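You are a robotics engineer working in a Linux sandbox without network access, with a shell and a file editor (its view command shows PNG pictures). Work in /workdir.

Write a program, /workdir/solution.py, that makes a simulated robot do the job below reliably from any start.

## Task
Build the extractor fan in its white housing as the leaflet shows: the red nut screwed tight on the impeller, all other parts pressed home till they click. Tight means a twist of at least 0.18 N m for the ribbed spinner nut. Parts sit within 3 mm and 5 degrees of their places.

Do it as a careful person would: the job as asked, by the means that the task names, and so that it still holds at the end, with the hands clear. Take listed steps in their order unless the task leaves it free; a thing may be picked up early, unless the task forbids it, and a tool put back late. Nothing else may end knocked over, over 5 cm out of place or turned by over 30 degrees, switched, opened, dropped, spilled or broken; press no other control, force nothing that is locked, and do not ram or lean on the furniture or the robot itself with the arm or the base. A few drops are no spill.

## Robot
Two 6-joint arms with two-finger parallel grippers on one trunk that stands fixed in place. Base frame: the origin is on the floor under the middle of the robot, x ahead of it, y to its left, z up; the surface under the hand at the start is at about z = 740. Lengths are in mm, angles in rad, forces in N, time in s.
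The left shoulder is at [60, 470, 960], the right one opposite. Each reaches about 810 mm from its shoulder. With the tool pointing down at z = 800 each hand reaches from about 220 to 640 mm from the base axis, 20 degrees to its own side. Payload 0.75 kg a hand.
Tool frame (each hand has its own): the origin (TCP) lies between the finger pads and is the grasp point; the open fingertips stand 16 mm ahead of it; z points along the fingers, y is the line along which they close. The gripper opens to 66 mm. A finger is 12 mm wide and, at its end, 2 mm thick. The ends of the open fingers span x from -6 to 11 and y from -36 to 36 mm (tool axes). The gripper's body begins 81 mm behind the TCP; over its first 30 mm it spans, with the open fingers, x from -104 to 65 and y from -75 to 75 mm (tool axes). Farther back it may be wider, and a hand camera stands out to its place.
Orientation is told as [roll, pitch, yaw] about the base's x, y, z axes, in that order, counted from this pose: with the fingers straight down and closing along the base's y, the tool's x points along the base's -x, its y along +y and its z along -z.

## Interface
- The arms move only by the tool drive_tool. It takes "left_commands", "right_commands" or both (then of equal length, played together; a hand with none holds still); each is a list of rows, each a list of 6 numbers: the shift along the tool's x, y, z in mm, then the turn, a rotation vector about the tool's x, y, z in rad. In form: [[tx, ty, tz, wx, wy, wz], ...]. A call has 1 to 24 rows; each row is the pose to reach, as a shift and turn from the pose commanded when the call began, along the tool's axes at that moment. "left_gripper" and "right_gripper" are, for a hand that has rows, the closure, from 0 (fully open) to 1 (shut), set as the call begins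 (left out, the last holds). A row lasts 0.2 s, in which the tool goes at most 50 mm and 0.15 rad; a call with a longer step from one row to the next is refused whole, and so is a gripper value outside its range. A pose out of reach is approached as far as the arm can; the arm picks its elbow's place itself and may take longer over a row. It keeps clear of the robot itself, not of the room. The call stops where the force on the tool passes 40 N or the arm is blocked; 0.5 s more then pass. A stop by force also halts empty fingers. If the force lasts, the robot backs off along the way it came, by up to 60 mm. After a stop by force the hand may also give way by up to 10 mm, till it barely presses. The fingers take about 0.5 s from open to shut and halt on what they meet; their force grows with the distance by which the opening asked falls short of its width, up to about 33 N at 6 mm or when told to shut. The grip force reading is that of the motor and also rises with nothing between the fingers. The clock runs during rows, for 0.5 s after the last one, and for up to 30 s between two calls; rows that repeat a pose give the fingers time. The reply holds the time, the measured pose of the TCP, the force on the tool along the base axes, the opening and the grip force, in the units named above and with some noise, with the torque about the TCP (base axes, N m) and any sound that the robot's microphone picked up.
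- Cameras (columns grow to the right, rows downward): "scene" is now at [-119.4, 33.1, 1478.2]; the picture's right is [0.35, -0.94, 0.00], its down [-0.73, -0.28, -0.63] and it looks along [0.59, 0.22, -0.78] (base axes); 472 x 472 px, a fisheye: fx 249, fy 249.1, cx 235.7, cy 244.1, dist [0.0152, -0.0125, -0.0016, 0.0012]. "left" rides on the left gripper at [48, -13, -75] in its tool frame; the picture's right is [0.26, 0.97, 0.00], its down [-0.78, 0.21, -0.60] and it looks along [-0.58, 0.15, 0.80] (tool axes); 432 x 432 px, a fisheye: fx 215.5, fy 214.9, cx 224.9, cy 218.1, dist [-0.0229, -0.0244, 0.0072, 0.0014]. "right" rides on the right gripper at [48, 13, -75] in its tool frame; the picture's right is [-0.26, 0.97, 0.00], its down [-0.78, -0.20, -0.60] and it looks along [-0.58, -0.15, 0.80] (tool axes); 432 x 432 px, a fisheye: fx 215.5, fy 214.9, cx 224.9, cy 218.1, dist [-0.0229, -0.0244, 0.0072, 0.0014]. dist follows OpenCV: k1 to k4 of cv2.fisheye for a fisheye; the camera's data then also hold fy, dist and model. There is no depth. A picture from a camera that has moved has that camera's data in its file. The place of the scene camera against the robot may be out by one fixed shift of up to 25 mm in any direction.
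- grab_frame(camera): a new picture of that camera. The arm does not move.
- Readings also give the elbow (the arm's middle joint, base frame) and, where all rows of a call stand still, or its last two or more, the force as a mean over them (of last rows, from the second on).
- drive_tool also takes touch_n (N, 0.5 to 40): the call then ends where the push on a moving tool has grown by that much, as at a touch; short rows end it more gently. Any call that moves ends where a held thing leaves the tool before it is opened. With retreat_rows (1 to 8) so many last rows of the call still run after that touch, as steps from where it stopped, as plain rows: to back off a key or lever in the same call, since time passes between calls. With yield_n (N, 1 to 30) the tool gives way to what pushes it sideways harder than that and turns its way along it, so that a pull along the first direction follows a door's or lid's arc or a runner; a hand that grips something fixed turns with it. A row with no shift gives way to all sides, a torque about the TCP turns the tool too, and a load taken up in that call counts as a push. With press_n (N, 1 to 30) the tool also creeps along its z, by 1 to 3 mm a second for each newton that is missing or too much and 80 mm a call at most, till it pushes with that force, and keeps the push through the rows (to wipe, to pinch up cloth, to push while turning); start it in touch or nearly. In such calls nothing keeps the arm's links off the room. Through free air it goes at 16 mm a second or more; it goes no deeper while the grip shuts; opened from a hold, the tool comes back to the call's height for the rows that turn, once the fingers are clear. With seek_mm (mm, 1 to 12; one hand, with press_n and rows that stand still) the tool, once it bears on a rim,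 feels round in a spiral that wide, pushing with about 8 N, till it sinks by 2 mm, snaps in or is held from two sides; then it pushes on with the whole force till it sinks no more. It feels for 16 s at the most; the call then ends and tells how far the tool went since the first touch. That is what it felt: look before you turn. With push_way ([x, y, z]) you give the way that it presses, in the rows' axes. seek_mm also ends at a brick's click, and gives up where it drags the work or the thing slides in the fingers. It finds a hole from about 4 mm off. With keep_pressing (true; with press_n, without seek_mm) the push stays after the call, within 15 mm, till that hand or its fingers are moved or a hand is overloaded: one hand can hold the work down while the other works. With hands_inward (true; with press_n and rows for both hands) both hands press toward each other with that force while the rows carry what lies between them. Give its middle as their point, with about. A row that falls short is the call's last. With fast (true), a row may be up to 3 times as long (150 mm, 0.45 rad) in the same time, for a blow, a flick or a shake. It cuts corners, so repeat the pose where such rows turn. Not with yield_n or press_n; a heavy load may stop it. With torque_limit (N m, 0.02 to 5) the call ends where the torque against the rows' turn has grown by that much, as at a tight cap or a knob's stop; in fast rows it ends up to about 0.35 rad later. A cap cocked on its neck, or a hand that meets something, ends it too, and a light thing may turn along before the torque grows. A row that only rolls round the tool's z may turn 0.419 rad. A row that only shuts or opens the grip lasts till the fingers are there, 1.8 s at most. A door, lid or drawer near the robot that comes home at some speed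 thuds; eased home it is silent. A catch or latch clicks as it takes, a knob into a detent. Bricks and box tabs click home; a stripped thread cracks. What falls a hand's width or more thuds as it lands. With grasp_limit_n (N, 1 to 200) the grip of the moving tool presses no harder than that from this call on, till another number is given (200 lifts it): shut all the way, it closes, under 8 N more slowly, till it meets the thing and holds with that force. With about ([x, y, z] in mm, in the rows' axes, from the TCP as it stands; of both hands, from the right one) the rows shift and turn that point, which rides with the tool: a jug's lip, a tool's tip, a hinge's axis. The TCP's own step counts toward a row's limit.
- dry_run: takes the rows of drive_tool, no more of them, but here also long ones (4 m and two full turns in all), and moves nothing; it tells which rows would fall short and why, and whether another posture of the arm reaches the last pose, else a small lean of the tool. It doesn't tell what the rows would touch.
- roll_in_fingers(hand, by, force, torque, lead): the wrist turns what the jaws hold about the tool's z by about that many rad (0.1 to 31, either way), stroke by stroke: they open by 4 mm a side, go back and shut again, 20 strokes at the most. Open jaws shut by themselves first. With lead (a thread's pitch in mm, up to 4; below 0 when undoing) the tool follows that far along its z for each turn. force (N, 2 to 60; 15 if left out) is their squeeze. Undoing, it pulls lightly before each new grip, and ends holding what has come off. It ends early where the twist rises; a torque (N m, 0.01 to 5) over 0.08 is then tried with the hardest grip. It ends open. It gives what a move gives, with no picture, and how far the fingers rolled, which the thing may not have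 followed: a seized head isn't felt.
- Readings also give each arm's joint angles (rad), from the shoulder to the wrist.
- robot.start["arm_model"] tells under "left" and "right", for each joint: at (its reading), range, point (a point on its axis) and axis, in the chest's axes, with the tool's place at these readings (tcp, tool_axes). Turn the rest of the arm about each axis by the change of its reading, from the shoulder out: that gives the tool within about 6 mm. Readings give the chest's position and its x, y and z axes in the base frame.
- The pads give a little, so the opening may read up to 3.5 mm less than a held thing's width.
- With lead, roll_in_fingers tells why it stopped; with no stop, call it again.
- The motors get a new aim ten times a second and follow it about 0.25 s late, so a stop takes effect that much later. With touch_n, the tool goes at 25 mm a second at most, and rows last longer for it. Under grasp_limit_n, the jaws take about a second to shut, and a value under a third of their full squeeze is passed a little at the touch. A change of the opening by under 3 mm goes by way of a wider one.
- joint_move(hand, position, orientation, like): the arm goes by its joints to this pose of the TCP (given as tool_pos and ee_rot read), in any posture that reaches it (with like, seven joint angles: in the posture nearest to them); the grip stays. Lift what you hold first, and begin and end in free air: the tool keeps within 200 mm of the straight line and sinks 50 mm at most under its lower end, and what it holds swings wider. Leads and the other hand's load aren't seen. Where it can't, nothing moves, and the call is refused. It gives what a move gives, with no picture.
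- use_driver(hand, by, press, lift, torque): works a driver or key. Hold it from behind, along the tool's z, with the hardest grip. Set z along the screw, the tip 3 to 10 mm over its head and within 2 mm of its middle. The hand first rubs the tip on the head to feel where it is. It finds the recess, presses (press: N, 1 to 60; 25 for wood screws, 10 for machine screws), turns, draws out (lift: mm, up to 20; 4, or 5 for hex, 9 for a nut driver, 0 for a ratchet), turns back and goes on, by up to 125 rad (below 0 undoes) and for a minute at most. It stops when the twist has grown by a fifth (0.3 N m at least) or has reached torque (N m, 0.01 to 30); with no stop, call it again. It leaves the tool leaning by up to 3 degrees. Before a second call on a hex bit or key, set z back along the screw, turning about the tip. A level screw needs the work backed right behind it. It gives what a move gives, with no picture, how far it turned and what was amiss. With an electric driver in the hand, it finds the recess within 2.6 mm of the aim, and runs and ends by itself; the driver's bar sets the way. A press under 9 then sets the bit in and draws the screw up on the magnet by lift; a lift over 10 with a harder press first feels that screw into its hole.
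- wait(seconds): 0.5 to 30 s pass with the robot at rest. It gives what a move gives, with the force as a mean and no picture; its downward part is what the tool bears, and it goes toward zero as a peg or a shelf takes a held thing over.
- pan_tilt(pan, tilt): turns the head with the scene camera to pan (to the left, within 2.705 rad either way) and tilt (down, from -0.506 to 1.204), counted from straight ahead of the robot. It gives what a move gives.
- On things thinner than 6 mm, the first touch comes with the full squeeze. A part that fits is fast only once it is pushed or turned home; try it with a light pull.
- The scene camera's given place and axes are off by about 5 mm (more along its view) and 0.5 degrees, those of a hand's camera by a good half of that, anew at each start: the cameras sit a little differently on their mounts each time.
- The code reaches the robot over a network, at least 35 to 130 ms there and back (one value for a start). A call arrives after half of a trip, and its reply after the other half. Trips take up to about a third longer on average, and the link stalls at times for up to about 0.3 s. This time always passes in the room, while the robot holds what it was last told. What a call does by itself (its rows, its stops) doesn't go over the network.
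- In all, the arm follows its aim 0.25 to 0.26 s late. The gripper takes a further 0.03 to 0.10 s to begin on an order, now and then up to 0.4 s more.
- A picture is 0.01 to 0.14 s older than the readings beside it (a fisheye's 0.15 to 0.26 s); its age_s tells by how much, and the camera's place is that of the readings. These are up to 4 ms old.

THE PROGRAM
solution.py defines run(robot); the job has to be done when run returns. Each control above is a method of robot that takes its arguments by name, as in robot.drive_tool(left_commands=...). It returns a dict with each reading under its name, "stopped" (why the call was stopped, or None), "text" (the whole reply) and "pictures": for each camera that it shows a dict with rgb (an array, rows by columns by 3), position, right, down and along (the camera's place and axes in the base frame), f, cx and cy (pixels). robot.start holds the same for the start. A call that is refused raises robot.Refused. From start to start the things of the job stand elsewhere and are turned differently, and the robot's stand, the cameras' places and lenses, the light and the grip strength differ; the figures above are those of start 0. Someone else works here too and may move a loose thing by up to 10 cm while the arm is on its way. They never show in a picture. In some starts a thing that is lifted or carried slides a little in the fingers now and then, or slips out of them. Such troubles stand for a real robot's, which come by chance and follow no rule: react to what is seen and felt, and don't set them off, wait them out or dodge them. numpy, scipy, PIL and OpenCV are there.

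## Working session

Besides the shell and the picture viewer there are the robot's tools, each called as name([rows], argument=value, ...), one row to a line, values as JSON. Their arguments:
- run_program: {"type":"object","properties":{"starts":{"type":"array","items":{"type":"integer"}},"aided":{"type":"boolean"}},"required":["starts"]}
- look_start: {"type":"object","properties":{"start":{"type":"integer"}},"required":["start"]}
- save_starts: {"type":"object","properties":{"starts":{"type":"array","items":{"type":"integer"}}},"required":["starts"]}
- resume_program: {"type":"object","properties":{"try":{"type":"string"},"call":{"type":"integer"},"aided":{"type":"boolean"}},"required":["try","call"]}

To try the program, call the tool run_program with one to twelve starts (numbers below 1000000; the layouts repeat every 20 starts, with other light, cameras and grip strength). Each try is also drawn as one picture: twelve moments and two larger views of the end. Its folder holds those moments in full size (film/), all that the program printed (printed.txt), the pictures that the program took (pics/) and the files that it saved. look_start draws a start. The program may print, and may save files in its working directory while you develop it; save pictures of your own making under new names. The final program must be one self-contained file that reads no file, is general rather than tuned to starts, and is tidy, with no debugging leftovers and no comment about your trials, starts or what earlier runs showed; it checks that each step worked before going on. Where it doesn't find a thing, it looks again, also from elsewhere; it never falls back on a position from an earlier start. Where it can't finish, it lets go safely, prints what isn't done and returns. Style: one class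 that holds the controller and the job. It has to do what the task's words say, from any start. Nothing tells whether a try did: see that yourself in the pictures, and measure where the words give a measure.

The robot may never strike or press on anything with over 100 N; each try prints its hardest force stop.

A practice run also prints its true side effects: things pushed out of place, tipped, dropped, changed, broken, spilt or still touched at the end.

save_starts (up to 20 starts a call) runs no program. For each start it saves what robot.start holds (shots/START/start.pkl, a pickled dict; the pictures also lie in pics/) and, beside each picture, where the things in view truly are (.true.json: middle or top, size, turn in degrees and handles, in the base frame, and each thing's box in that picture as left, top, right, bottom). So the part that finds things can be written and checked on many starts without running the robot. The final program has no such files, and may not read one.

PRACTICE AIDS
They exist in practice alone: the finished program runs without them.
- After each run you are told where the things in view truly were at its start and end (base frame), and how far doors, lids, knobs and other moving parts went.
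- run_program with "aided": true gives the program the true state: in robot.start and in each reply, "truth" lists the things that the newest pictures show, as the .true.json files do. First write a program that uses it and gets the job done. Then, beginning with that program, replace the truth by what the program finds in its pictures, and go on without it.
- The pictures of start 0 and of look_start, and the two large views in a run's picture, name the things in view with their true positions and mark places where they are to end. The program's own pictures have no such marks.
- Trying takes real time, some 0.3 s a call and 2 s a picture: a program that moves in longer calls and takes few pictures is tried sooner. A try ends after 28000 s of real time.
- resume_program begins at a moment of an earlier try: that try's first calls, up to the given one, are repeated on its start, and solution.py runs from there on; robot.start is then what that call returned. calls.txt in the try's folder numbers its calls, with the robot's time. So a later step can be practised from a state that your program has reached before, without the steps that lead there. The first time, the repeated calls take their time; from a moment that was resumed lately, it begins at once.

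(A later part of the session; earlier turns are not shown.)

```bash
cd /workdir && cat src/c_models.py src/d_control.py
```

```text
# ---------------------------------------------------------------- the things

TABLE = 740.
PLATE = 65.                                                          # top of the housing above the table
ANY, BRIGHT, DARK = np.zeros(3), np.full(3, 1 / 3), np.full(3, -1 / 3)
WHITE_ON_BLUE, DARK_ON_WHITE, WARM = np.array([1, 0, -.3]), np.array([0, 0, -1.]), np.array([.8, 0, -.8])
RED, GREEN = np.array([.8, -.4, -.4]), np.array([-.5, 1, -.5])
NOTCHES = np.arange(-2, 3) * 28.                                     # where the slats stand in their stand
SLOTS = np.arange(2, -3, -1) * 19.                                   # and where in the cover
DIP = 2.5                                                            # degrees by which a slat's far end leads
FIRMLY = 7.5                                                         # the push that takes a part down after its click
STROKE = .25                                                         # the nut's way down the shaft in one stroke
SLATS = tuple(f'{order} slat' for order in ('first', 'second', 'third', 'fourth', 'fifth'))


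def finger_bodies(width):
    shape = ((-90, -26, 24, 0, 28), (-45, -30, 30, 0, 27), (16.5, -3, 10, 0, 2.5))
    return [solid(*[(z, rectangle((x1 - x0) / 2, (y1 - y0) / 2, ((x0 + x1) / 2, side * (width + y0 + y1) / 2)))
                    for z, x0, x1, y0, y1 in shape]) for side in (1, -1)]


HAND_BODIES = [prism(rectangle(28, 76), -135, -78), prism(rectangle(22, 38, (44, 0)), -100, -71),
               prism(rectangle(40, 36, (-65, 0)), -135, -81), prism(rectangle(32, 40), -240, -135)]


def skin(bodies, spacing=10.):
    """Points along the edges of some bodies."""
    return np.unique(np.concatenate([np.linspace(start, end, int(norm(end - start) / spacing) + 2)
                                     for body in bodies for start, end in zip(body.start, body.end)]).round(1), axis=0)


@lru_cache(None)
def hand_skin(width):
    return np.concatenate([skin(finger_bodies(width), 5.), skin(HAND_BODIES)])


def distance(body, T, points):
    """The least distance from points to a convex body at pose T; a little short beside its edges."""
    local = apply(inverse(T), points)
    low, high = body.corners.min(0), body.corners.max(0)
    boxed = np.maximum(low - local, local - high).max(1)
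    near = boxed < max(boxed.min(), 0) + 25
    return np.maximum((local[near] @ body.normal.T - body.offset).max(1), boxed[near]).min()


def clearance(points, obstacles):
    """How far points stay from the obstacles and the table, to which they may come a little nearer."""
    return min([points[:, 2].min() - TABLE + 6] + [distance(body, T, points) for body, T in obstacles])


def ring(radius, height, corners=10):
    return np.c_[circle(radius, corners=corners), np.full(corners, height)]


def grid(xs, ys, height):
    return np.array([[x, y, height] for x in xs for y in ys], float)


def frame(half_x, half_y, height):
    """Corners and middles of the sides of a level rectangle."""
    return np.delete(grid((-half_x, 0, half_x), (-half_y, 0, half_y), height), 4, 0)


def turns(count, period):
    return [pose(rot_z(period * k / count)) for k in range(count)]


def plain_model(body, colour, marks, period, knobs=(), knob_colour=ANY):
    """A convex part of one colour, with `knobs` on it; `period` is the turn after which it looks the same, 0 if round."""
    def edges(eye):
        return [(*silhouette(body, eye), colour)] + [(*silhouette(knob, eye), knob_colour) for knob in knobs]
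    return Record(edges=edges, bodies=[body, *knobs], hull=body, marks=marks, period=period,
                  starts=turns(12, period) if period else [np.eye(4)])


def block(half_x, half_y, height):
    """A box with a bevel round its foot."""
    outline = rectangle(half_x, half_y)
    return solid((0, rectangle(half_x - 1.4, half_y - 1.4)), (1.4, outline), (height, outline))


def housing_model():
    sockets = [prism(circle(12.2, (0, 72.2)), 0, 6.7), prism(rectangle(23.45, 11.4, (0, -72.2)), 0, 6.7),
               prism(rectangle(12.3, 17.35, (-72.1, 0)), 0, 6.9)]
    plate = prism(rectangle(93.1, 93.1), -2.8, 0)

    def edges(eye):
        return ([(*silhouette(socket, eye), DARK_ON_WHITE) for socket in sockets]
                + [(*silhouette(plate, eye), WHITE_ON_BLUE), (*loop(circle(50.4, corners=72), 0), DARK)])
    posts = [prism(rectangle(8, 8, centre), 0, 13) for centre in rectangle(82, 82)]
    return Record(edges=edges, bodies=sockets, hull=prism(rectangle(93.1, 93.1), -PLATE, 0), posts=posts)


def motor_model():
    can = turned_body((0, 21), (29, 21), (30, 20))
    boss = turned_body((30, 9), (36.3, 9), (37, 8.3))
    shaft = turned_body((37, 4), (71, 4), (72, 3))

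    def edges(eye):
        band = [(*loop(circle(21.1), height)[:2], np.tile([0, 0, way], (32, 1)), DARK_ON_WHITE)
                for height, way in ((14.9, -1), (22.7, 1))]
        return band + [(*silhouette(can, eye), ANY), (*silhouette(boss, eye), DARK), (*silhouette(shaft, eye), ANY)]
    return Record(edges=edges, bodies=[can, boss, shaft], hull=turned_body((0, 21), (30, 21), (72, 4)), period=0,
                  starts=[np.eye(4)],
                  marks=[('grey', ring(15, 30)), ('dark', ring(7, 34)), ('table', ring(38, 20))])


def impeller_model():
    hub, neck = turned_body((0, 18), (15.5, 18)), turned_body((15.5, 13.6), (25.3, 13.6), (26, 12.9))
    strip = rectangle(14.7, .5, (32.8, 0))
    blades = [solid(*[(height, strip @ rot_z(angle + lag)[:2, :2].T) for height, lag in ((2.8, -.63), (15.6, 0))])
              for angle in np.arange(7) * 2 * np.pi / 7]

    def edges(eye):
        return ([(*silhouette(body, eye), ANY) for body in blades + [neck]]
                + [(*loop(circle(17.8), 15.3), ANY), (*loop(circle(4.3), 26), DARK)])
    return Record(edges=edges, bodies=blades + [hub, neck], hull=turned_body((0, 48), (16, 48), (26, 14)),
                  period=2 * np.pi / 7, starts=turns(4, 2 * np.pi / 7),
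                  marks=[('grey', ring(10, 26)), ('grey', ring(32, 9, 16)), ('table', ring(58, 8))])


def cover_model():
    shell = prism(rectangle(93.1, 93.1), 0, 42)
    teeth = [prism(rectangle(6.5, 3.8, (x, y)), 28, 42) for x in SLOTS[1:] + 9.5 for y in (-60.5, 60.5)]

    def edges(eye):
        start, end, outward = loop(rectangle(56.7, 56.8), 42)
        near = ((start - eye) * outward).sum(1) < 0
        gaps = [loop(rectangle(3, 3.3, (x, y)), 42) for x in SLOTS for y in (-60.5, 60.5)]
        return [(*silhouette(shell, eye), WHITE_ON_BLUE), (start[near], end[near], -outward[near], BRIGHT),
                (*(np.concatenate([gap[k][::2] for gap in gaps]) for k in range(3)), DARK)]
    return Record(edges=edges, bodies=[], hull=shell, period=np.pi, teeth=teeth, starts=turns(2, np.pi),
                  marks=[('white', np.r_[frame(66, 70, 42), frame(84, 84, 42)]), ('table', frame(116, 116, 30)),
                         ('table', frame(20, 20, 42))])


def end_edges(slat, eye):
    """The short edges in the outline of a slat that lies along y."""
    outline = silhouette(slat, eye)
    return (*(column[abs(outline[0] - outline[1])[:, 1] < 2] for column in outline), ANY)


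def slat_model():
    body = solid(*[(height, rectangle(2.5 - bevel, 63.5 - bevel)) for height, bevel in ((0, 1), (1, 0), (19, 0), (20, 1))])

    def edges(eye):
        brim = np.array([[[2.5 * np.sign(eye[0]), y, 19]] for y in (-63, 63)])
        return [(*silhouette(body, eye), ANY), (*brim, np.array([[0, 0, -1.]]), BRIGHT)] + [end_edges(body, eye)] * 2
    return Record(edges=edges, bodies=[body], hull=prism(rectangle(2.5, 63.5), 0, 20), period=np.pi)


@lru_cache(None)
def stand_model(notches):
    """The stand with slats in the given notches."""
    base = prism(rectangle(70, 50), 0, 10)
    cuts = np.r_[-70, (NOTCHES[:, None] + [-3.3, 3.3]).ravel(), 70].reshape(-1, 2)
    blocks = [prism(rectangle((end - start) / 2, 5, ((start + end) / 2, y)), 10, 17)
              for start, end in cuts for y in (-45, 45)]
    slats = [prism(rectangle(2.5, 63.5, (NOTCHES[k], 0)), 10, 29.5) for k in notches]

    def edges(eye):
        return ([(*silhouette(base, eye), WARM)] + [(*silhouette(block, eye), ANY) for block in blocks]
                + [(*loop(rectangle(2.4, 63.4, (NOTCHES[k], 0)), 29.5), BRIGHT) for k in notches]
                + [end_edges(slat, eye) for slat in slats] * 2)
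    return Record(edges=edges, bodies=slats + blocks, hull=prism(rectangle(70, 64), 0, 30), period=np.pi,
                  starts=[shift(x) for x in (0, -28, -14, 14, 28)],
                  marks=[('warm', grid((-66, -42, -14, 14, 42, 66), (-42, 0, 42), 12)),
                         ('table', np.r_[grid((-84, 84), (-40, 0, 40), 12), grid((-42, -14, 14, 42), (-66, 66), 12)])])


HOUSING = housing_model()
MODELS = {
    'motor': motor_model(),
    'impeller': impeller_model(),
    'nut': plain_model(turned_body((0, 11.8), (1.1, 12.9), (10.4, 12.9), (15.8, 7.9)), RED,
                       [('red', ring(8, 11)), ('table', ring(26, 9))], 0, [prism(circle(4, corners=12), -.2, 0)], -RED),
    'capacitor': plain_model(turned_body((0, 9), (23.7, 9), (25, 8)), WARM,
                             [('warm', np.r_[ring(4, 4, 4), ring(4, 11, 4)]), ('table', ring(24, 13))], 0,
                             [prism(circle(7.15, corners=16), 25, 25.2)], -WARM),
    'timer': plain_model(block(20, 8, 23), GREEN,
                         [('green', grid((-16, -9, 9, 16), (-4, 4), 20)), ('table', frame(32, 20, 15))], np.pi,
                         [prism(circle(4.45, corners=16), 23, 25.2)], -GREEN),
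    'switch': plain_model(block(8.9, 14, 22), DARK,
                          [('dark', grid((-5, 5), (-10, 0, 10), 12)), ('table', frame(21, 26, 12))], np.pi,
                          [prism(circle(2.45, (0, y), 12), 22, 24) for y in (-8, 8)], WARM),
    'cover': cover_model(),
    'stand': stand_model((0, 1, 2, 3, 4)),
    **dict.fromkeys(SLATS, slat_model())}
ON_SIDE, ON_END, UPSIDE_DOWN = rot_x(np.pi / 2), rot_y(np.pi / 2), rot_x(np.pi)
FALLS = {'motor': [ON_SIDE], **dict.fromkeys(('nut', 'capacitor'), [ON_SIDE, UPSIDE_DOWN]),
         **dict.fromkeys(('timer', 'switch'), [ON_SIDE, ON_END, UPSIDE_DOWN])}
BADGES = {'capacitor': ring(3, 25, 4), 'timer': ring(2, 25, 4), 'switch': grid((0,), (-8, 8), 24)}


def middle(model):
    """The middle of a part's main body."""
    return np.array([0, 0, model.bodies[0].corners[:, 2].max() / 2])


def foot(model, T):
    """The height of a part's lowest point."""
    return apply(T, model.hull.corners)[:, 2].min()


def laid(model, axes, spot):
    """The pose in which a part with these axes rests on a spot."""
    return pose(axes, spot - [*(axes @ middle(model))[:2], foot(model, pose(axes))])


def badge_weight(pictures, name, T):
    """Over 1 where pictures that face a part's top show its knobs or its disc, under 1 where they show its plain colour."""
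    facing = [picture for picture in pictures if name in BADGES
              and unit(apply(inverse(T), picture.pose[:3, 3]) - BADGES[name][0])[2] > .4]
    plain = [likeness(picture, [(MODELS[name].marks[0][0], BADGES[name])], T[None, :3, 3], T[:3, :3])[0]
             for picture in facing]
    plain = [value for value in plain if np.isfinite(value)]
    return 1.3 - .8 * np.mean(plain) if plain else 1.


def convincing(name, found, strictness=1.):
    """Whether a fit shows a thing. Grey blades have faint edges; long straight edges also match when far out."""
    needed = {'impeller': .25, 'cover': .46, 'stand': .44, **dict.fromkeys(SLATS, .38)}.get(name, .33)
    return found.share > needed * strictness and found.count > 10


def job(hand, across, corner, leans, seat, hover, rim, limit, button):
    """How a part is handled.

    It is `across` wide between the jaws, which take it at one of `leans` with the fingers' lowest corner at `corner`
    (ahead, left, above its foot). It is measured `hover` above its `seat` on the housing, first meets that `rim` above
    it, is pushed with up to `limit` N while held, and after that is pressed at its `button`.
    """
    return Record(hand=hand, across=across, corner=np.array(corner, float), leans=leans, seat=seat, hover=hover,
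                  rim=rim, limit=limit, button=button, play=16 if across > 6 else 7)


JOBS = {
    'motor': job('left', 8, (3, 0, 48), (42, 46), (0, 0, -55), 62, 13, 13, (0, 0, 72)),
    'impeller': job('left', 27.2, (3, 0, 18), (42, 46), (0, 0, -17), 50, 35, 5, None),
    'nut': job('right', 26, (4, 0, 2.5), (46, 50), (0, 0, 9), 22, 8, 0, None),
    'capacitor': job('left', 18, (3, 0, 12), (42, 35, 48, 54), (0, 72.2, 0), 20, 7, 13, (0, 0, 25)),
    'timer': job('right', 16, (3, 0, 12), (42, 35, 46, 30, 50, 25, 54, 58, 62), (0, -72.2, 0), 20, 7, 13, (-10, 0, 23)),
    'switch': job('right', 28, (2, 0, 11.5), (42, 35, 46, 30, 50, 25, 54, 58, 62), (-72.1, 0, 0), 20, 7, 13, (0, 0, 22)),
    'cover': job('right', 36.4, (3, -74.9, 30), (40, 35, 45, 30, 25, 50, 55), (0, 0, 0), 30, 13, 8, (0, -74.9, 42)),
    **{name: job('left', 5, (0, 0, 10), (62, 58, 52, 46, 38, 30, 22), (x, 0, 29), 26, 13, 4, (0, 0, 20))
       for name, x in zip(SLATS, SLOTS)}}

class Setback(Exception):
    """A step went wrong in a way that a fresh attempt may mend."""


class FanBuilder:
    """Calibrates and drives the two soft arms, finds the parts and puts the fan together."""

    def __init__(self, robot):
        self.robot = robot
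        self.catches = 0
        self.setbacks = 0
        self.cracked = False
        self.arms = {hand: Record(offset=np.zeros(6), mount=MOUNT[hand], trim=np.zeros((2, 6)), q=None, aim=None,
                                  part=None, held=None, gripped=0., unsure=True, surveys=0) for hand in HANDS}
        self.housing = shift(575, 0, TABLE + PLATE)
        self.sightings = []
        self.places = {}
        self.stock = (0, 1, 2, 3, 4)
        self.seated = []
        self.done = []
        self.take_reading(robot.start)
        for arm in self.arms.values():
            arm.aim = arm.q.copy()

    # ------------------------------------------------------------ readings and true poses

    def call(self, control, **arguments):
        """Uses one of the robot's controls, and notes where the arms are and how many catches were heard to take."""
        reply = getattr(self.robot, control)(**arguments)
        for line in reply['text'].splitlines():
            if line.startswith('heard'):
                self.catches += len(re.findall('snap|click', line)) - line.count('pop')
                self.cracked |= 'crack' in line
        if control != 'grab_frame':
            self.take_reading(reply)
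        return reply

    def take_reading(self, reply):
        """Works out the joint angles from the tool's pose and the coarser joint readings together."""
        self.reply = reply
        for hand, arm in self.arms.items():
            axes = Rotation.from_euler('xyz', reply[hand + '_ee_rot']).as_matrix() @ DOWN
            coarse = np.delete(reply[hand + '_joint angles'], 2) * [-SIDE[hand], 1, 1, -SIDE[hand], 1, -SIDE[hand]]
            q = solve(hand, pose(axes, reply[hand + '_tool_pos']), coarse)
            firmness = jacobian(hand, q) * np.repeat([.01, .5], 3)[:, None]
            arm.q = q + np.linalg.solve(firmness.T @ firmness + np.eye(6), coarse - q)
            arm.width = reply[hand + '_grip_width']

    def true_angles(self, hand, q, offset=None):
        return q + (self.arms[hand].offset if offset is None else offset) + SAG * weight_torque(hand, q)

    def tool(self, hand):
        """Where the tool truly is."""
        return forward(hand, self.true_angles(hand, self.arms[hand].q))

    def motor_angles(self, hand, T, near=None):
        """The readings at which the tool truly has pose T, or comes nearest to it with the elbow still bent."""
        true = solve(hand, T, near)
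        q = true - self.arms[hand].offset - SAG * weight_torque(hand, true)
        return q if q[2] > .41 else solve(hand, forward(hand, q), q, spare=3.5)

    def reachable(self, hand, T, bend=.25, elbow=.45):
        """Whether a pose lies well within the joints' ranges, with elbow and wrist far enough from straight."""
        q, spare = self.motor_angles(hand, T), np.array([.07, .015, .07, .07, .07, .07])
        return bool((q > LOWEST + spare).all() and (q < HIGHEST - spare).all()
                    and q[2] > elbow and q[4] > bend and abs(q[3]) < 2.4)

    def obstacles(self, ignore=()):
        """The convex bodies on the table, each with its pose."""
        found = [(MODELS[name].hull, T) for name, T in self.places.items() if name not in ignore]
        if 'housing' not in ignore:
            found += [(body, self.housing) for body in [HOUSING.hull] + HOUSING.posts + HOUSING.bodies]
        return found

    def hand_bodies(self, hand):
        tool = self.tool(hand)
        return [(body, tool) for body in finger_bodies(self.arms[hand].width) + HAND_BODIES]

    def hand_and_load(self, hand):
        arm = self.arms[hand]
        return self.hand_bodies(hand) + ([(MODELS[arm.part].hull, self.tool(hand) @ arm.held)] if arm.part else [])

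    def room(self, T, width, obstacles):
        """How far a hand at pose T stays from the table and from the obstacles."""
        return clearance(apply(T, hand_skin(round(width))), obstacles)

    # ------------------------------------------------------------ moving

    def send(self, hand, aims, width=None, **options):
        """Plays a list of joint aims, one a row, splitting steps that are too long. Tells whether all were played."""
        arm = self.arms[hand]
        path, waiting = [arm.aim], [np.clip(aim, LOWEST, HIGHEST) for aim in aims[::-1]]
        while waiting:
            step = to_twist(inverse(forward(hand, path[-1])) @ forward(hand, waiting[-1]))
            if norm(step[:3]) > 47 or norm(step[3:]) > .14:
                waiting.append((path[-1] + waiting[-1]) / 2)
            else:
                path.append(waiting.pop())
        if width is not None:
            options[hand + '_gripper'] = float(np.clip(1 - width / OPENING, 0, 1))
        for first in range(1, len(path), 24):
            back, part = inverse(forward(hand, arm.aim)), path[first:first + 24]
            options[hand + '_commands'] = [to_twist(back @ forward(hand, aim)).tolist() for aim in part]
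            stopped = self.call('drive_tool', **options)['stopped']
            arm.aim = arm.q + slack(hand, arm.q)[0] if stopped else part[-1]
            arm.unsure |= bool(stopped)
            if arm.part and width is None and arm.width < arm.gripped / 2:
                name, arm.part = arm.part, None
                self.places[name] = pose(None, [*(self.tool(hand) @ arm.held)[:2, 3], TABLE])
                raise Setback(f'the {name} slipped out of the fingers')
            if stopped:
                return False
        return True

    def aim_exactly(self, hand, aim):
        """Gives the joints an aim close by in absolute terms; rows only add to the last one, and stray a little."""
        arm, T = self.arms[hand], forward(hand, np.clip(aim, LOWEST, HIGHEST))
        try:
            reply = self.call('joint_move', hand=hand, position=T[:3, 3].tolist(), like=self.reply[hand + '_joint angles'],
                              orientation=Rotation.from_matrix(T[:3, :3] @ DOWN).as_euler('xyz').tolist())
        except self.robot.Refused as reason:
            self.note('refused', reason)
            return self.send(hand, [aim] * 2)
        arm.unsure = bool(reply['stopped'])
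        arm.aim = arm.q + slack(hand, arm.q)[0] if arm.unsure else np.clip(aim, LOWEST, HIGHEST)
        return not arm.unsure

    def follow(self, hand, path, width=None, force=None, rest=1, exact=False, **options):
        """Takes the joints along a path, leading each by what its friction needs.

        With `force` the hand also bears down by so many N on what it touches; `exact` is for one step in free air.
        """
        arm = self.arms[hand]
        start, last, aims = arm.q, arm.q, []
        for q in path:
            way = np.sign(q - last) * (abs(q - last) > 2e-4)
            middle, half = slack(hand, q)
            aims.append(q + middle + arm.trim[0] + way * (half + arm.trim[1]))
            if force:
                aims[-1] -= 1e-3 * force * jacobian(hand, q)[2] / STIFFNESS
            last = np.where(way != 0, q, last)
        done = self.aim_exactly(hand, aims[-1]) if exact else self.send(hand, aims + aims[-1:] * rest, width, **options)
        if done and force is None:
            miss = np.clip(last - arm.q, -.01, .01) * abs(way) + .003 * way * (abs(arm.q - start) < 3e-4)
            gain = .12 * (1 if exact else ramp(arm.q[2], .6, 1.))
            arm.trim = np.clip(arm.trim + gain * miss * [np.ones(6), way], -.008, .008)
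        return done

    def move(self, hand, goal, speed=20., **options):
        """Straight to a true pose, at `speed` mm a row."""
        start, q = self.tool(hand), self.arms[hand].q
        gap = to_twist(inverse(start) @ goal)
        rows = int(max(norm(gap[:3]) / speed, norm(gap[3:]) / (speed * .004))) + 1
        path = []
        for k in range(rows):
            q = self.motor_angles(hand, between(start, goal, (k + 1) / rows), q)
            path.append(q)
        return self.follow(hand, path, **options)

    def correction(self, hand, goal, point, within):
        """How far `point` (tool frame) is from where the goal has it, and a change of few joints that mends it."""
        now = self.tool(hand)
        miss = np.r_[apply(goal, point) - apply(now, point), to_twist(goal @ inverse(now))[3:]] / within
        slope = jacobian(hand, self.arms[hand].q)
        slope[:3] += np.cross(slope[3:].T, now[:3, :3] @ point).T
        slope /= within[:, None]
        free = np.ones(6, bool)
        for _ in range(6):
            change = np.zeros(6)
            change[free] = np.linalg.solve(slope[:, free].T @ slope[:, free] + 300 * np.eye(free.sum()),
                                           slope[:, free].T @ miss)
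            effect = np.where(free, abs(change) * norm(slope.T), np.inf)
            if effect.min() > .5 or free.sum() == 1:
                break
            free[effect.argmin()] = False
        return miss, change * free

    def settle(self, hand, goal, across=.6, along=1.5, turn=.012, point=TIP, tries=8):
        """Creeps till `point` (tool frame) is where the goal has it, within so much across and along the vertical.

        Gives the miss that is left, as a multiple of those bounds.
        """
        within = np.array([across, across, along, turn, turn, turn])
        for left in range(tries, -1, -1):
            miss, change = self.correction(hand, goal, point, within)
            if abs(miss).max() < 1 or not left or not self.follow(hand, [self.arms[hand].q + change], exact=True):
                break
        self.note('settled', hand, tries - left, miss * within * [1, 1, 1, 57, 57, 57])
        return abs(miss).max()

    def way(self, hand, start, goal, speed):
        """A path by the joints between two true poses, never lower than the straight way."""
        first, last = self.motor_angles(hand, start, self.arms[hand].q), self.motor_angles(hand, goal)
        gap = to_twist(inverse(start) @ goal)
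        rows = int(max(norm(gap[:3]) / speed, max(norm(gap[3:]), abs(last - first).max()) / (speed * .0035))) + 1
        path = []
        for part in np.linspace(0, 1, rows + 1):
            q = first + (last - first) * part
            T = forward(hand, self.true_angles(hand, q))
            sunk = start[2, 3] + (goal[2, 3] - start[2, 3]) * part - T[2, 3]
            path.append(self.motor_angles(hand, shift(z=sunk) @ T, q) if sunk > .5 else q)
        return path

    def go(self, hand, goal, width=None, speed=35., first=True):
        """Up, across and down to a true pose, as low as keeps the hand and its load clear of everything.

        A hand that goes `first` has the other one, if that is empty, make way.
        """
        arm, other, start = self.arms[hand], OTHER[hand], self.tool(hand)
        points = hand_skin(round(max(arm.width, width or 0)))
        if arm.part:
            points = np.r_[points, apply(arm.held, skin([MODELS[arm.part].hull]))]
        first = first and not self.arms[other].part
        obstacles = self.obstacles() + ([] if first else self.hand_and_load(other))
        options = []
        for level in max(start[2, 3], goal[2, 3]) + np.r_[-abs((goal - start)[2, 3]):160:15]:
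            ends = [shift(z=max(level - T[2, 3], 0)) @ T for T in (start, goal)]
            path = [forward(hand, self.true_angles(hand, q)) for q in self.way(hand, *ends, 25.)]
            options.append((min(clearance(apply(T, points), obstacles) for T in path), ends, path))
            if options[-1][0] > (19 if arm.part else 14):
                break
        room, ends, path = max(options, key=lambda option: option[0] - .02 * option[1][0][2, 3])
        if first and any(distance(body, at, apply(T, points)) < 16 for body, at in self.hand_bodies(other)
                         for T in path + [goal, shift(z=-20) @ goal]):
            self.rest(other)
        self.note('go', hand, room, ends[1][2, 3] - goal[2, 3], goal)
        free = ends[0][2, 3] == start[2, 3] or self.move(hand, ends[0], rest=0)
        free = free and self.follow(hand, self.way(hand, self.tool(hand), ends[1], speed), width)
        if free and arm.unsure:
            self.aim_exactly(hand, arm.aim)
        if not (free and (ends[1][2, 3] == goal[2, 3] or self.move(hand, goal))):
            raise Setback(f'the {hand} arm was stopped on its way')

    def lift(self, hand, height, speed=20.):
        return self.move(hand, shift(z=height) @ self.tool(hand), speed)

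    def rest(self, hand):
        """Takes a hand out of the way, to its own side."""
        goal = pose(leaning(-20 * SIDE[hand], 10), [400, 330 * SIDE[hand], 980])
        if norm((goal - self.tool(hand))[:3, 3]) > 20:
            self.go(hand, goal, None if self.arms[hand].part else OPENING, first=False)

    def set_jaws(self, hand, width, rows=3, **options):
        return self.send(hand, [self.arms[hand].aim] * rows, width, **options)

    def bear(self, hand, force=0., **options):
        """Stays in place and bears down with `force`; with none, all load is off the hand."""
        return self.follow(hand, [self.arms[hand].q], force=force, **options)
```

```bash
cd /workdir && cat src/e_seeing.py
```

```text
    # ------------------------------------------------------------ seeing and calibrating

    def look(self, hand):
        """A picture from a hand at rest, with the camera's true pose and both hands as things that hide others."""
        arm = self.arms[hand]
        self.call('wait', seconds=.5)
        picture = make_picture(self.call('grab_frame', camera=hand)['pictures'][hand])
        picture.hand, picture.q = hand, arm.q.copy()
        picture.pose = self.tool(hand) @ arm.mount
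        picture.blockers = [(body, T, 1.5) for body, T in self.hand_bodies(hand)[:2] + self.hand_bodies(OTHER[hand])]
        self.note('picture', picture)
        return picture

    def viewpoint(self, hand, target, distance, axes, below=0.):
        """The tool pose with these axes whose camera sees `target` from that far, `below` degrees under its axis."""
        camera = pose(axes) @ self.arms[hand].mount
        sight = rotation(np.radians(below) * axes[:, 1]) @ camera[:3, 2]
        return pose(axes, target - distance * sight - camera[:3, 3])

    def drawn_in(self, hand, goal):
        """A pose, shifted toward the shoulder as far as the arm needs it."""
        poses = [shift(*way * unit(SHOULDER[hand] - goal[:3, 3])[:2]) @ goal for way in range(0, 200, 5)]
        return next((T for T in poses if self.reachable(hand, T)), goal)

    def sight_housing(self, picture, rough):
        """Fits the housing in a picture and keeps the camera's pose against it for the calibration."""
        T, loose = self.housing, np.array([30, 30, 30, .2, .2, .2])
        if rough:
            edges, pixels = slide_into_place(picture, HOUSING, T, 44, (-.1, -.05, 0, .05, .1), (.92, 1, 1.08))
            if pixels is None:
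                return False
            T = pose_from_pixels(picture, edges.points, pixels, T, np.array([3, 3, 3, .006, .006, .006]))
        found = fit([picture], HOUSING, T, loose, (10, 7, 5, 3, 2, 2) if rough else (6, 4, 2.5, 2))
        self.note('housing', picture.hand, found.share, found.count)
        if found.share < .45 or found.count < 80:
            return False
        noise = np.linalg.inv(found.information + np.diag(loose ** -2)) + np.diag([.2] * 3 + [.001] * 3) ** 2
        self.sightings.append(Record(hand=picture.hand, q=picture.q, seen=inverse(picture.pose) @ found.pose,
                                     whiten=np.linalg.cholesky(np.linalg.inv(noise)).T))
        return True

    def calibrate(self):
        """Fits joint offsets, camera mounts and the housing's pose to all sightings."""
        spread = np.r_[30, 30, 4, .05, np.tile([.03, .02, .04, .08, .08, .08, 2, 2, 2, .006, .006, .006], 2)]
        sagged = [self.true_angles(s.hand, s.q, 0.) for s in self.sightings]

        def unpack(x):
            housing = pose(rot_z(x[3]), x[:3] + [575, 0, TABLE + PLATE])
            return housing, {hand: (x[at:at + 6], MOUNT[hand] @ from_twist(x[at + 6:at + 12]))
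                             for hand, at in zip(HANDS, (4, 16))}

        def errors(x):
            housing, arms = unpack(x)
            return np.array([s.whiten @ to_twist(inverse(forward(s.hand, q + arms[s.hand][0]) @ arms[s.hand][1] @ s.seen)
                                                 @ housing) for s, q in zip(self.sightings, sagged)])

        x, trust = np.zeros(len(spread)), np.ones(len(self.sightings))
        for turn in range(6):
            error = errors(x)
            slope = np.stack([(errors(x + nudge) - error) * 1e3 for nudge in np.diag(spread) * 1e-3], -1)
            if turn > 1:
                trust = 1 / np.sqrt(1 + norm(error) ** 2 / 25)
            slope = (slope * trust[:, None, None]).reshape(-1, len(x))
            pull = slope.T @ (error * trust[:, None]).ravel() + x / spread
            x = x - spread * np.linalg.solve(slope.T @ slope + np.eye(len(x)), pull)
        self.housing, arms = unpack(x)
        for hand, arm in self.arms.items():
            arm.offset, arm.mount = arms[hand]
        self.note('calibrated', x[:4], np.degrees(x[4:10]), x[10:13], np.degrees(x[16:22]), x[22:25], norm(error))

    def learn_arms(self):
        """Looks at the housing from many sides with each hand, and calibrates on that."""
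        views = ((40, 20, 0, 300), (5, 15, 10, 260), (40, 25, 0, 190), (75, 20, -10, 230), (40, 5, -25, 220),
                 (10, 30, 0, 170), (45, 35, 20, 210), (70, 10, 15, 190), (35, 10, 0, 170))
        for hand in HANDS:
            self.aim_exactly(hand, self.arms[hand].aim)
            self.rest(hand)
        for hand in HANDS:
            side = SIDE[hand]
            for number, (heading, lean, sway, distance) in enumerate(views):
                goal = self.viewpoint(hand, self.housing[:3, 3], distance, leaning(-side * heading, lean, side * sway))
                goal[2, 3] = max(goal[2, 3], TABLE + PLATE + 70)
                self.follow(hand, self.way(hand, self.tool(hand), self.drawn_in(hand, goal), 35.))
                if self.sight_housing(self.look(hand), rough=number < 5):
                    self.calibrate()
            self.rest(hand)
            if sum(sighting.hand == hand for sighting in self.sightings) < 5:
                raise Setback(f'the {hand} camera did not find the housing')

    # ------------------------------------------------------------ finding things

    def model(self, name):
        return stand_model(self.stock) if name == 'stand' else MODELS[name]

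    def hiders(self, ignore=()):
        """What may hide a part from a camera."""
        return [(body, T, 1.) for name, T in self.places.items() if name not in ignore
                for body in MODELS[name].bodies or [MODELS[name].hull]]

    def spot(self, pictures, name, places):
        """Searches these places on the table for a thing; notes where it is, if the pictures leave no doubt.

        After a setback it may also have fallen over.
        """
        model = self.model(name)
        for picture in pictures:
            if picture.classes is None:
                picture.blockers = picture.blockers + [(HOUSING.hull, self.housing, 3.)]
                picture.classes = colour_classes(picture, TABLE)
        for other, T in self.places.items():
            places = places[norm(places[:, :2] - T[:2, 3]) > (45 if other == 'impeller' else 20)]
        yaws = np.arange(-6, 6) * np.pi / 12 if model.period == np.pi else [0]
        falls = FALLS.get(name, []) if self.setbacks else []
        candidates = []
        for score, T in search(pictures, model.marks[::2] if falls and name == 'motor' else model.marks, places, yaws):
            starts = [T @ start for start in model.starts]
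            starts += [laid(model, turn[:3, :3] @ axes, T[:3, 3]) for axes in falls
                       for turn in (model.starts if axes is UPSIDE_DOWN else turns(16, 2 * np.pi))]
            fits = [self.refine(pictures, name, start, (8, 6, 4, 2.5, 1.5), rise=1.) for start in starts]
            found = max(fits, key=lambda option: option.count * option.share * badge_weight(pictures, name, option.pose))
            self.note('spot', name, score, found.share, found.count, found.pose, found.pose[:3, 2], sorted({(round(f.count * f.share*badge_weight(pictures, name, f.pose)), *np.round(f.pose[:3, 2]).astype(int)) for f in fits})[::-1][:4] if falls else '')
            if (score > .6 and convincing(name, found)
                    or any(convincing(name, self.refine([picture], name, found.pose)) for picture in pictures)):
                candidates.append((score * found.share ** 2, found.pose))
        if candidates:
            self.places[name] = max(candidates, key=lambda candidate: candidate[0])[1]
        return bool(candidates)

    def refine(self, pictures, name, T, reaches=(5, 3, 2, 1.5), rise=2.):
        """Fits a part that rests on the table; upside down on its knobs it may lean."""
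        model, vertical = self.model(name), abs(T[2, :3]).round()
        leaning_over = .2 * (T[2, 2] < -.9 and model.period > 0)
        spread = np.r_[np.where(vertical, rise, 6), np.where(vertical, .3 * (model.period > 0 or not vertical[2]), leaning_over)]
        return fit(pictures, model, T, spread, reaches, self.hiders([name]), shift(z=TABLE - foot(model, T)) @ T)

    def survey(self, hand, names):
        """Looks over one side of the table from above, each time from other places."""
        side, pictures = SIDE[hand], []
        inward, turn = ((0, 0), (120, -15), (60, 15))[self.arms[hand].surveys % 3]
        self.arms[hand].surveys += 1
        for y, z, heading, lean in ((375, 980, 10, -10), (225, 980, 10, -10), (300, 1020, 40, 10), (375, 1020, 70, 10)):
            goal = pose(leaning(-side * (heading + turn), lean), [500 - inward, side * (y - inward), z])
            self.go(hand, self.drawn_in(hand, goal), OPENING)
            pictures.append(self.look(hand))
        for name in names:
            self.spot(pictures, name, grid(np.arange(240, 880, 4.), np.arange(-100, 580, 4.) * side, TABLE))

    def look_around(self, name, closely=False):
        """Looks for a thing about where it was last seen, or `closely` at its sides. Tells whether it was found."""
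        place, pictures = np.r_[self.places[name][:2, 3], TABLE], []
        hand = min(HANDS, key=lambda option: norm(place - SHOULDER[option]) + 1e3 * bool(self.arms[option].part))
        for turn, lean, below in ((-50, 20, 10), (0, 5, 16), (50, 20, 10)) if closely else ((-15, 5, 16), (20, 5, 16)):
            goals = [self.drawn_in(hand, self.viewpoint(hand, place, far, leaning(bearing(hand, place) + turn, lean), below))
                     for far in range(180 if closely else 300 if name == 'cover' else 240, 331, 30)]
            self.go(hand, next((T for T in goals if self.room(T, OPENING, self.obstacles()) > 20), goals[-1]), OPENING)
            pictures.append(self.look(hand))
        del self.places[name]
        around = np.arange(-10, 11) * 3. if closely else np.arange(-45, 46) * 3.
        return self.spot(pictures, name, grid(place[0] + around, place[1] + around, TABLE))

    def locate(self, name):
        """Finds a loose thing: near where it was, or else anywhere on the table; and how it lies, if it may have fallen."""
        if name in self.places:
            self.look_around(name)
        for hand in HANDS[::1 if name in ('motor', 'impeller', 'stand') else -1]:
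            if name not in self.places:
                self.survey(hand, [name])
        if name in self.places and name in FALLS and self.setbacks:
            self.look_around(name, closely=True)
        if name not in self.places:
            raise Setback(f'the {name} was not found')

    def align(self, picture, blockers):
        """Corrects a picture's camera pose by what it shows of the housing, or of the cover on it."""
        model = MODELS['cover'] if 'cover' in self.seated else HOUSING
        found = fit([picture], model, self.housing, np.array([1, 1, 1, .004, .004, .004]), (5, 3, 2, 1.5), blockers)
        self.note('align', picture.hand, found.share, found.count, to_twist(inverse(self.housing) @ found.pose) * [1, 1, 1, 57, 57, 57])
        if found.count > 40:
            picture.pose = self.housing @ inverse(found.pose) @ picture.pose

    def watch(self, hand, target, busy):
        """Brings a hand to where its camera sees `target`, clear of the other hand at the poses `busy`."""
        worker = self.arms[OTHER[hand]]
        others = [(body, T) for T in busy for body in finger_bodies(OPENING) + HAND_BODIES] + self.obstacles()
        others += [(MODELS[worker.part].hull, T @ worker.held) for T in busy if worker.part]
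        views = product((170, 200, 230, 270), np.roll((60, 75, 45, 90, 30), -2 * self.setbacks), (37, 45, 30, 20))
        for distance, heading, lean in views:
            goal = self.viewpoint(hand, target, distance, leaning(-SIDE[hand] * heading, lean), 12)
            if self.reachable(hand, goal) and self.room(goal, OPENING, others) > 22:
                self.note('watch', hand, distance, heading, lean)
                self.go(hand, goal, OPENING, first=False)
                return self.bear(hand)
        self.rest(hand)

    def measure(self, name, T, cameras, spread, others=()):
        """Fits a part near pose T, or one of the `others`, in new pictures, as seen against the housing; or None."""
        model = MODELS[name]
        pictures = [self.look(camera) for camera in cameras]
        hiders = self.hiders([name, 'cover'])
        for picture in pictures:
            self.align(picture, [(model.hull, T, 2.)] + hiders)
        if 'cover' in self.seated:
            hiders += [(tooth, self.housing, 0.) for tooth in MODELS['cover'].teeth]
        spread = np.array(spread) * [1, 1, 1, 1, 1, model.period > 0]
        fits = [fit(pictures, model, guess, spread, (8, 5, 3, 2, 1.5), hiders) for guess in (T, *others)]
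        found = max(fits, key=lambda option: option.count * option.share * (1.2 if option is fits[0] else 1))
        self.note('measure', name, found.share, found.count, to_twist(inverse(T) @ found.pose) * [1, 1, 1, 57, 57, 57],
                  inverse(self.housing) @ found.pose, [int(f.count * f.share) for f in fits])
        return found.pose if convincing(name, found, .8 if name == 'cover' else 1) else None

    def measure_held(self, hand, cameras=HANDS):
        """Finds how a part sits in the fingers, in which it may have slid or turned."""
        arm = self.arms[hand]
        self.bear(hand)
        tool = self.tool(hand)
        slat = arm.part in SLATS
        slides = [shift(z=z) @ tool @ pose(rot_y(angle), TIP - rot_y(angle) @ TIP) @ arm.held @ shift(y=y)
                  for z, angle, y in product((0, -5, 5)[:2 + slat], (0, -.11, .11), (0, -9, 9) if slat else (0,))][1:]
        spread = [1, 4, 3, .06, .003, .006] if slat else [4, 4, 4, .06, .06, .06]
        found = self.measure(arm.part, tool @ arm.held, cameras, spread, slides)
        if found is not None:
            arm.held = inverse(self.tool(hand)) @ found
        return found is not None
```

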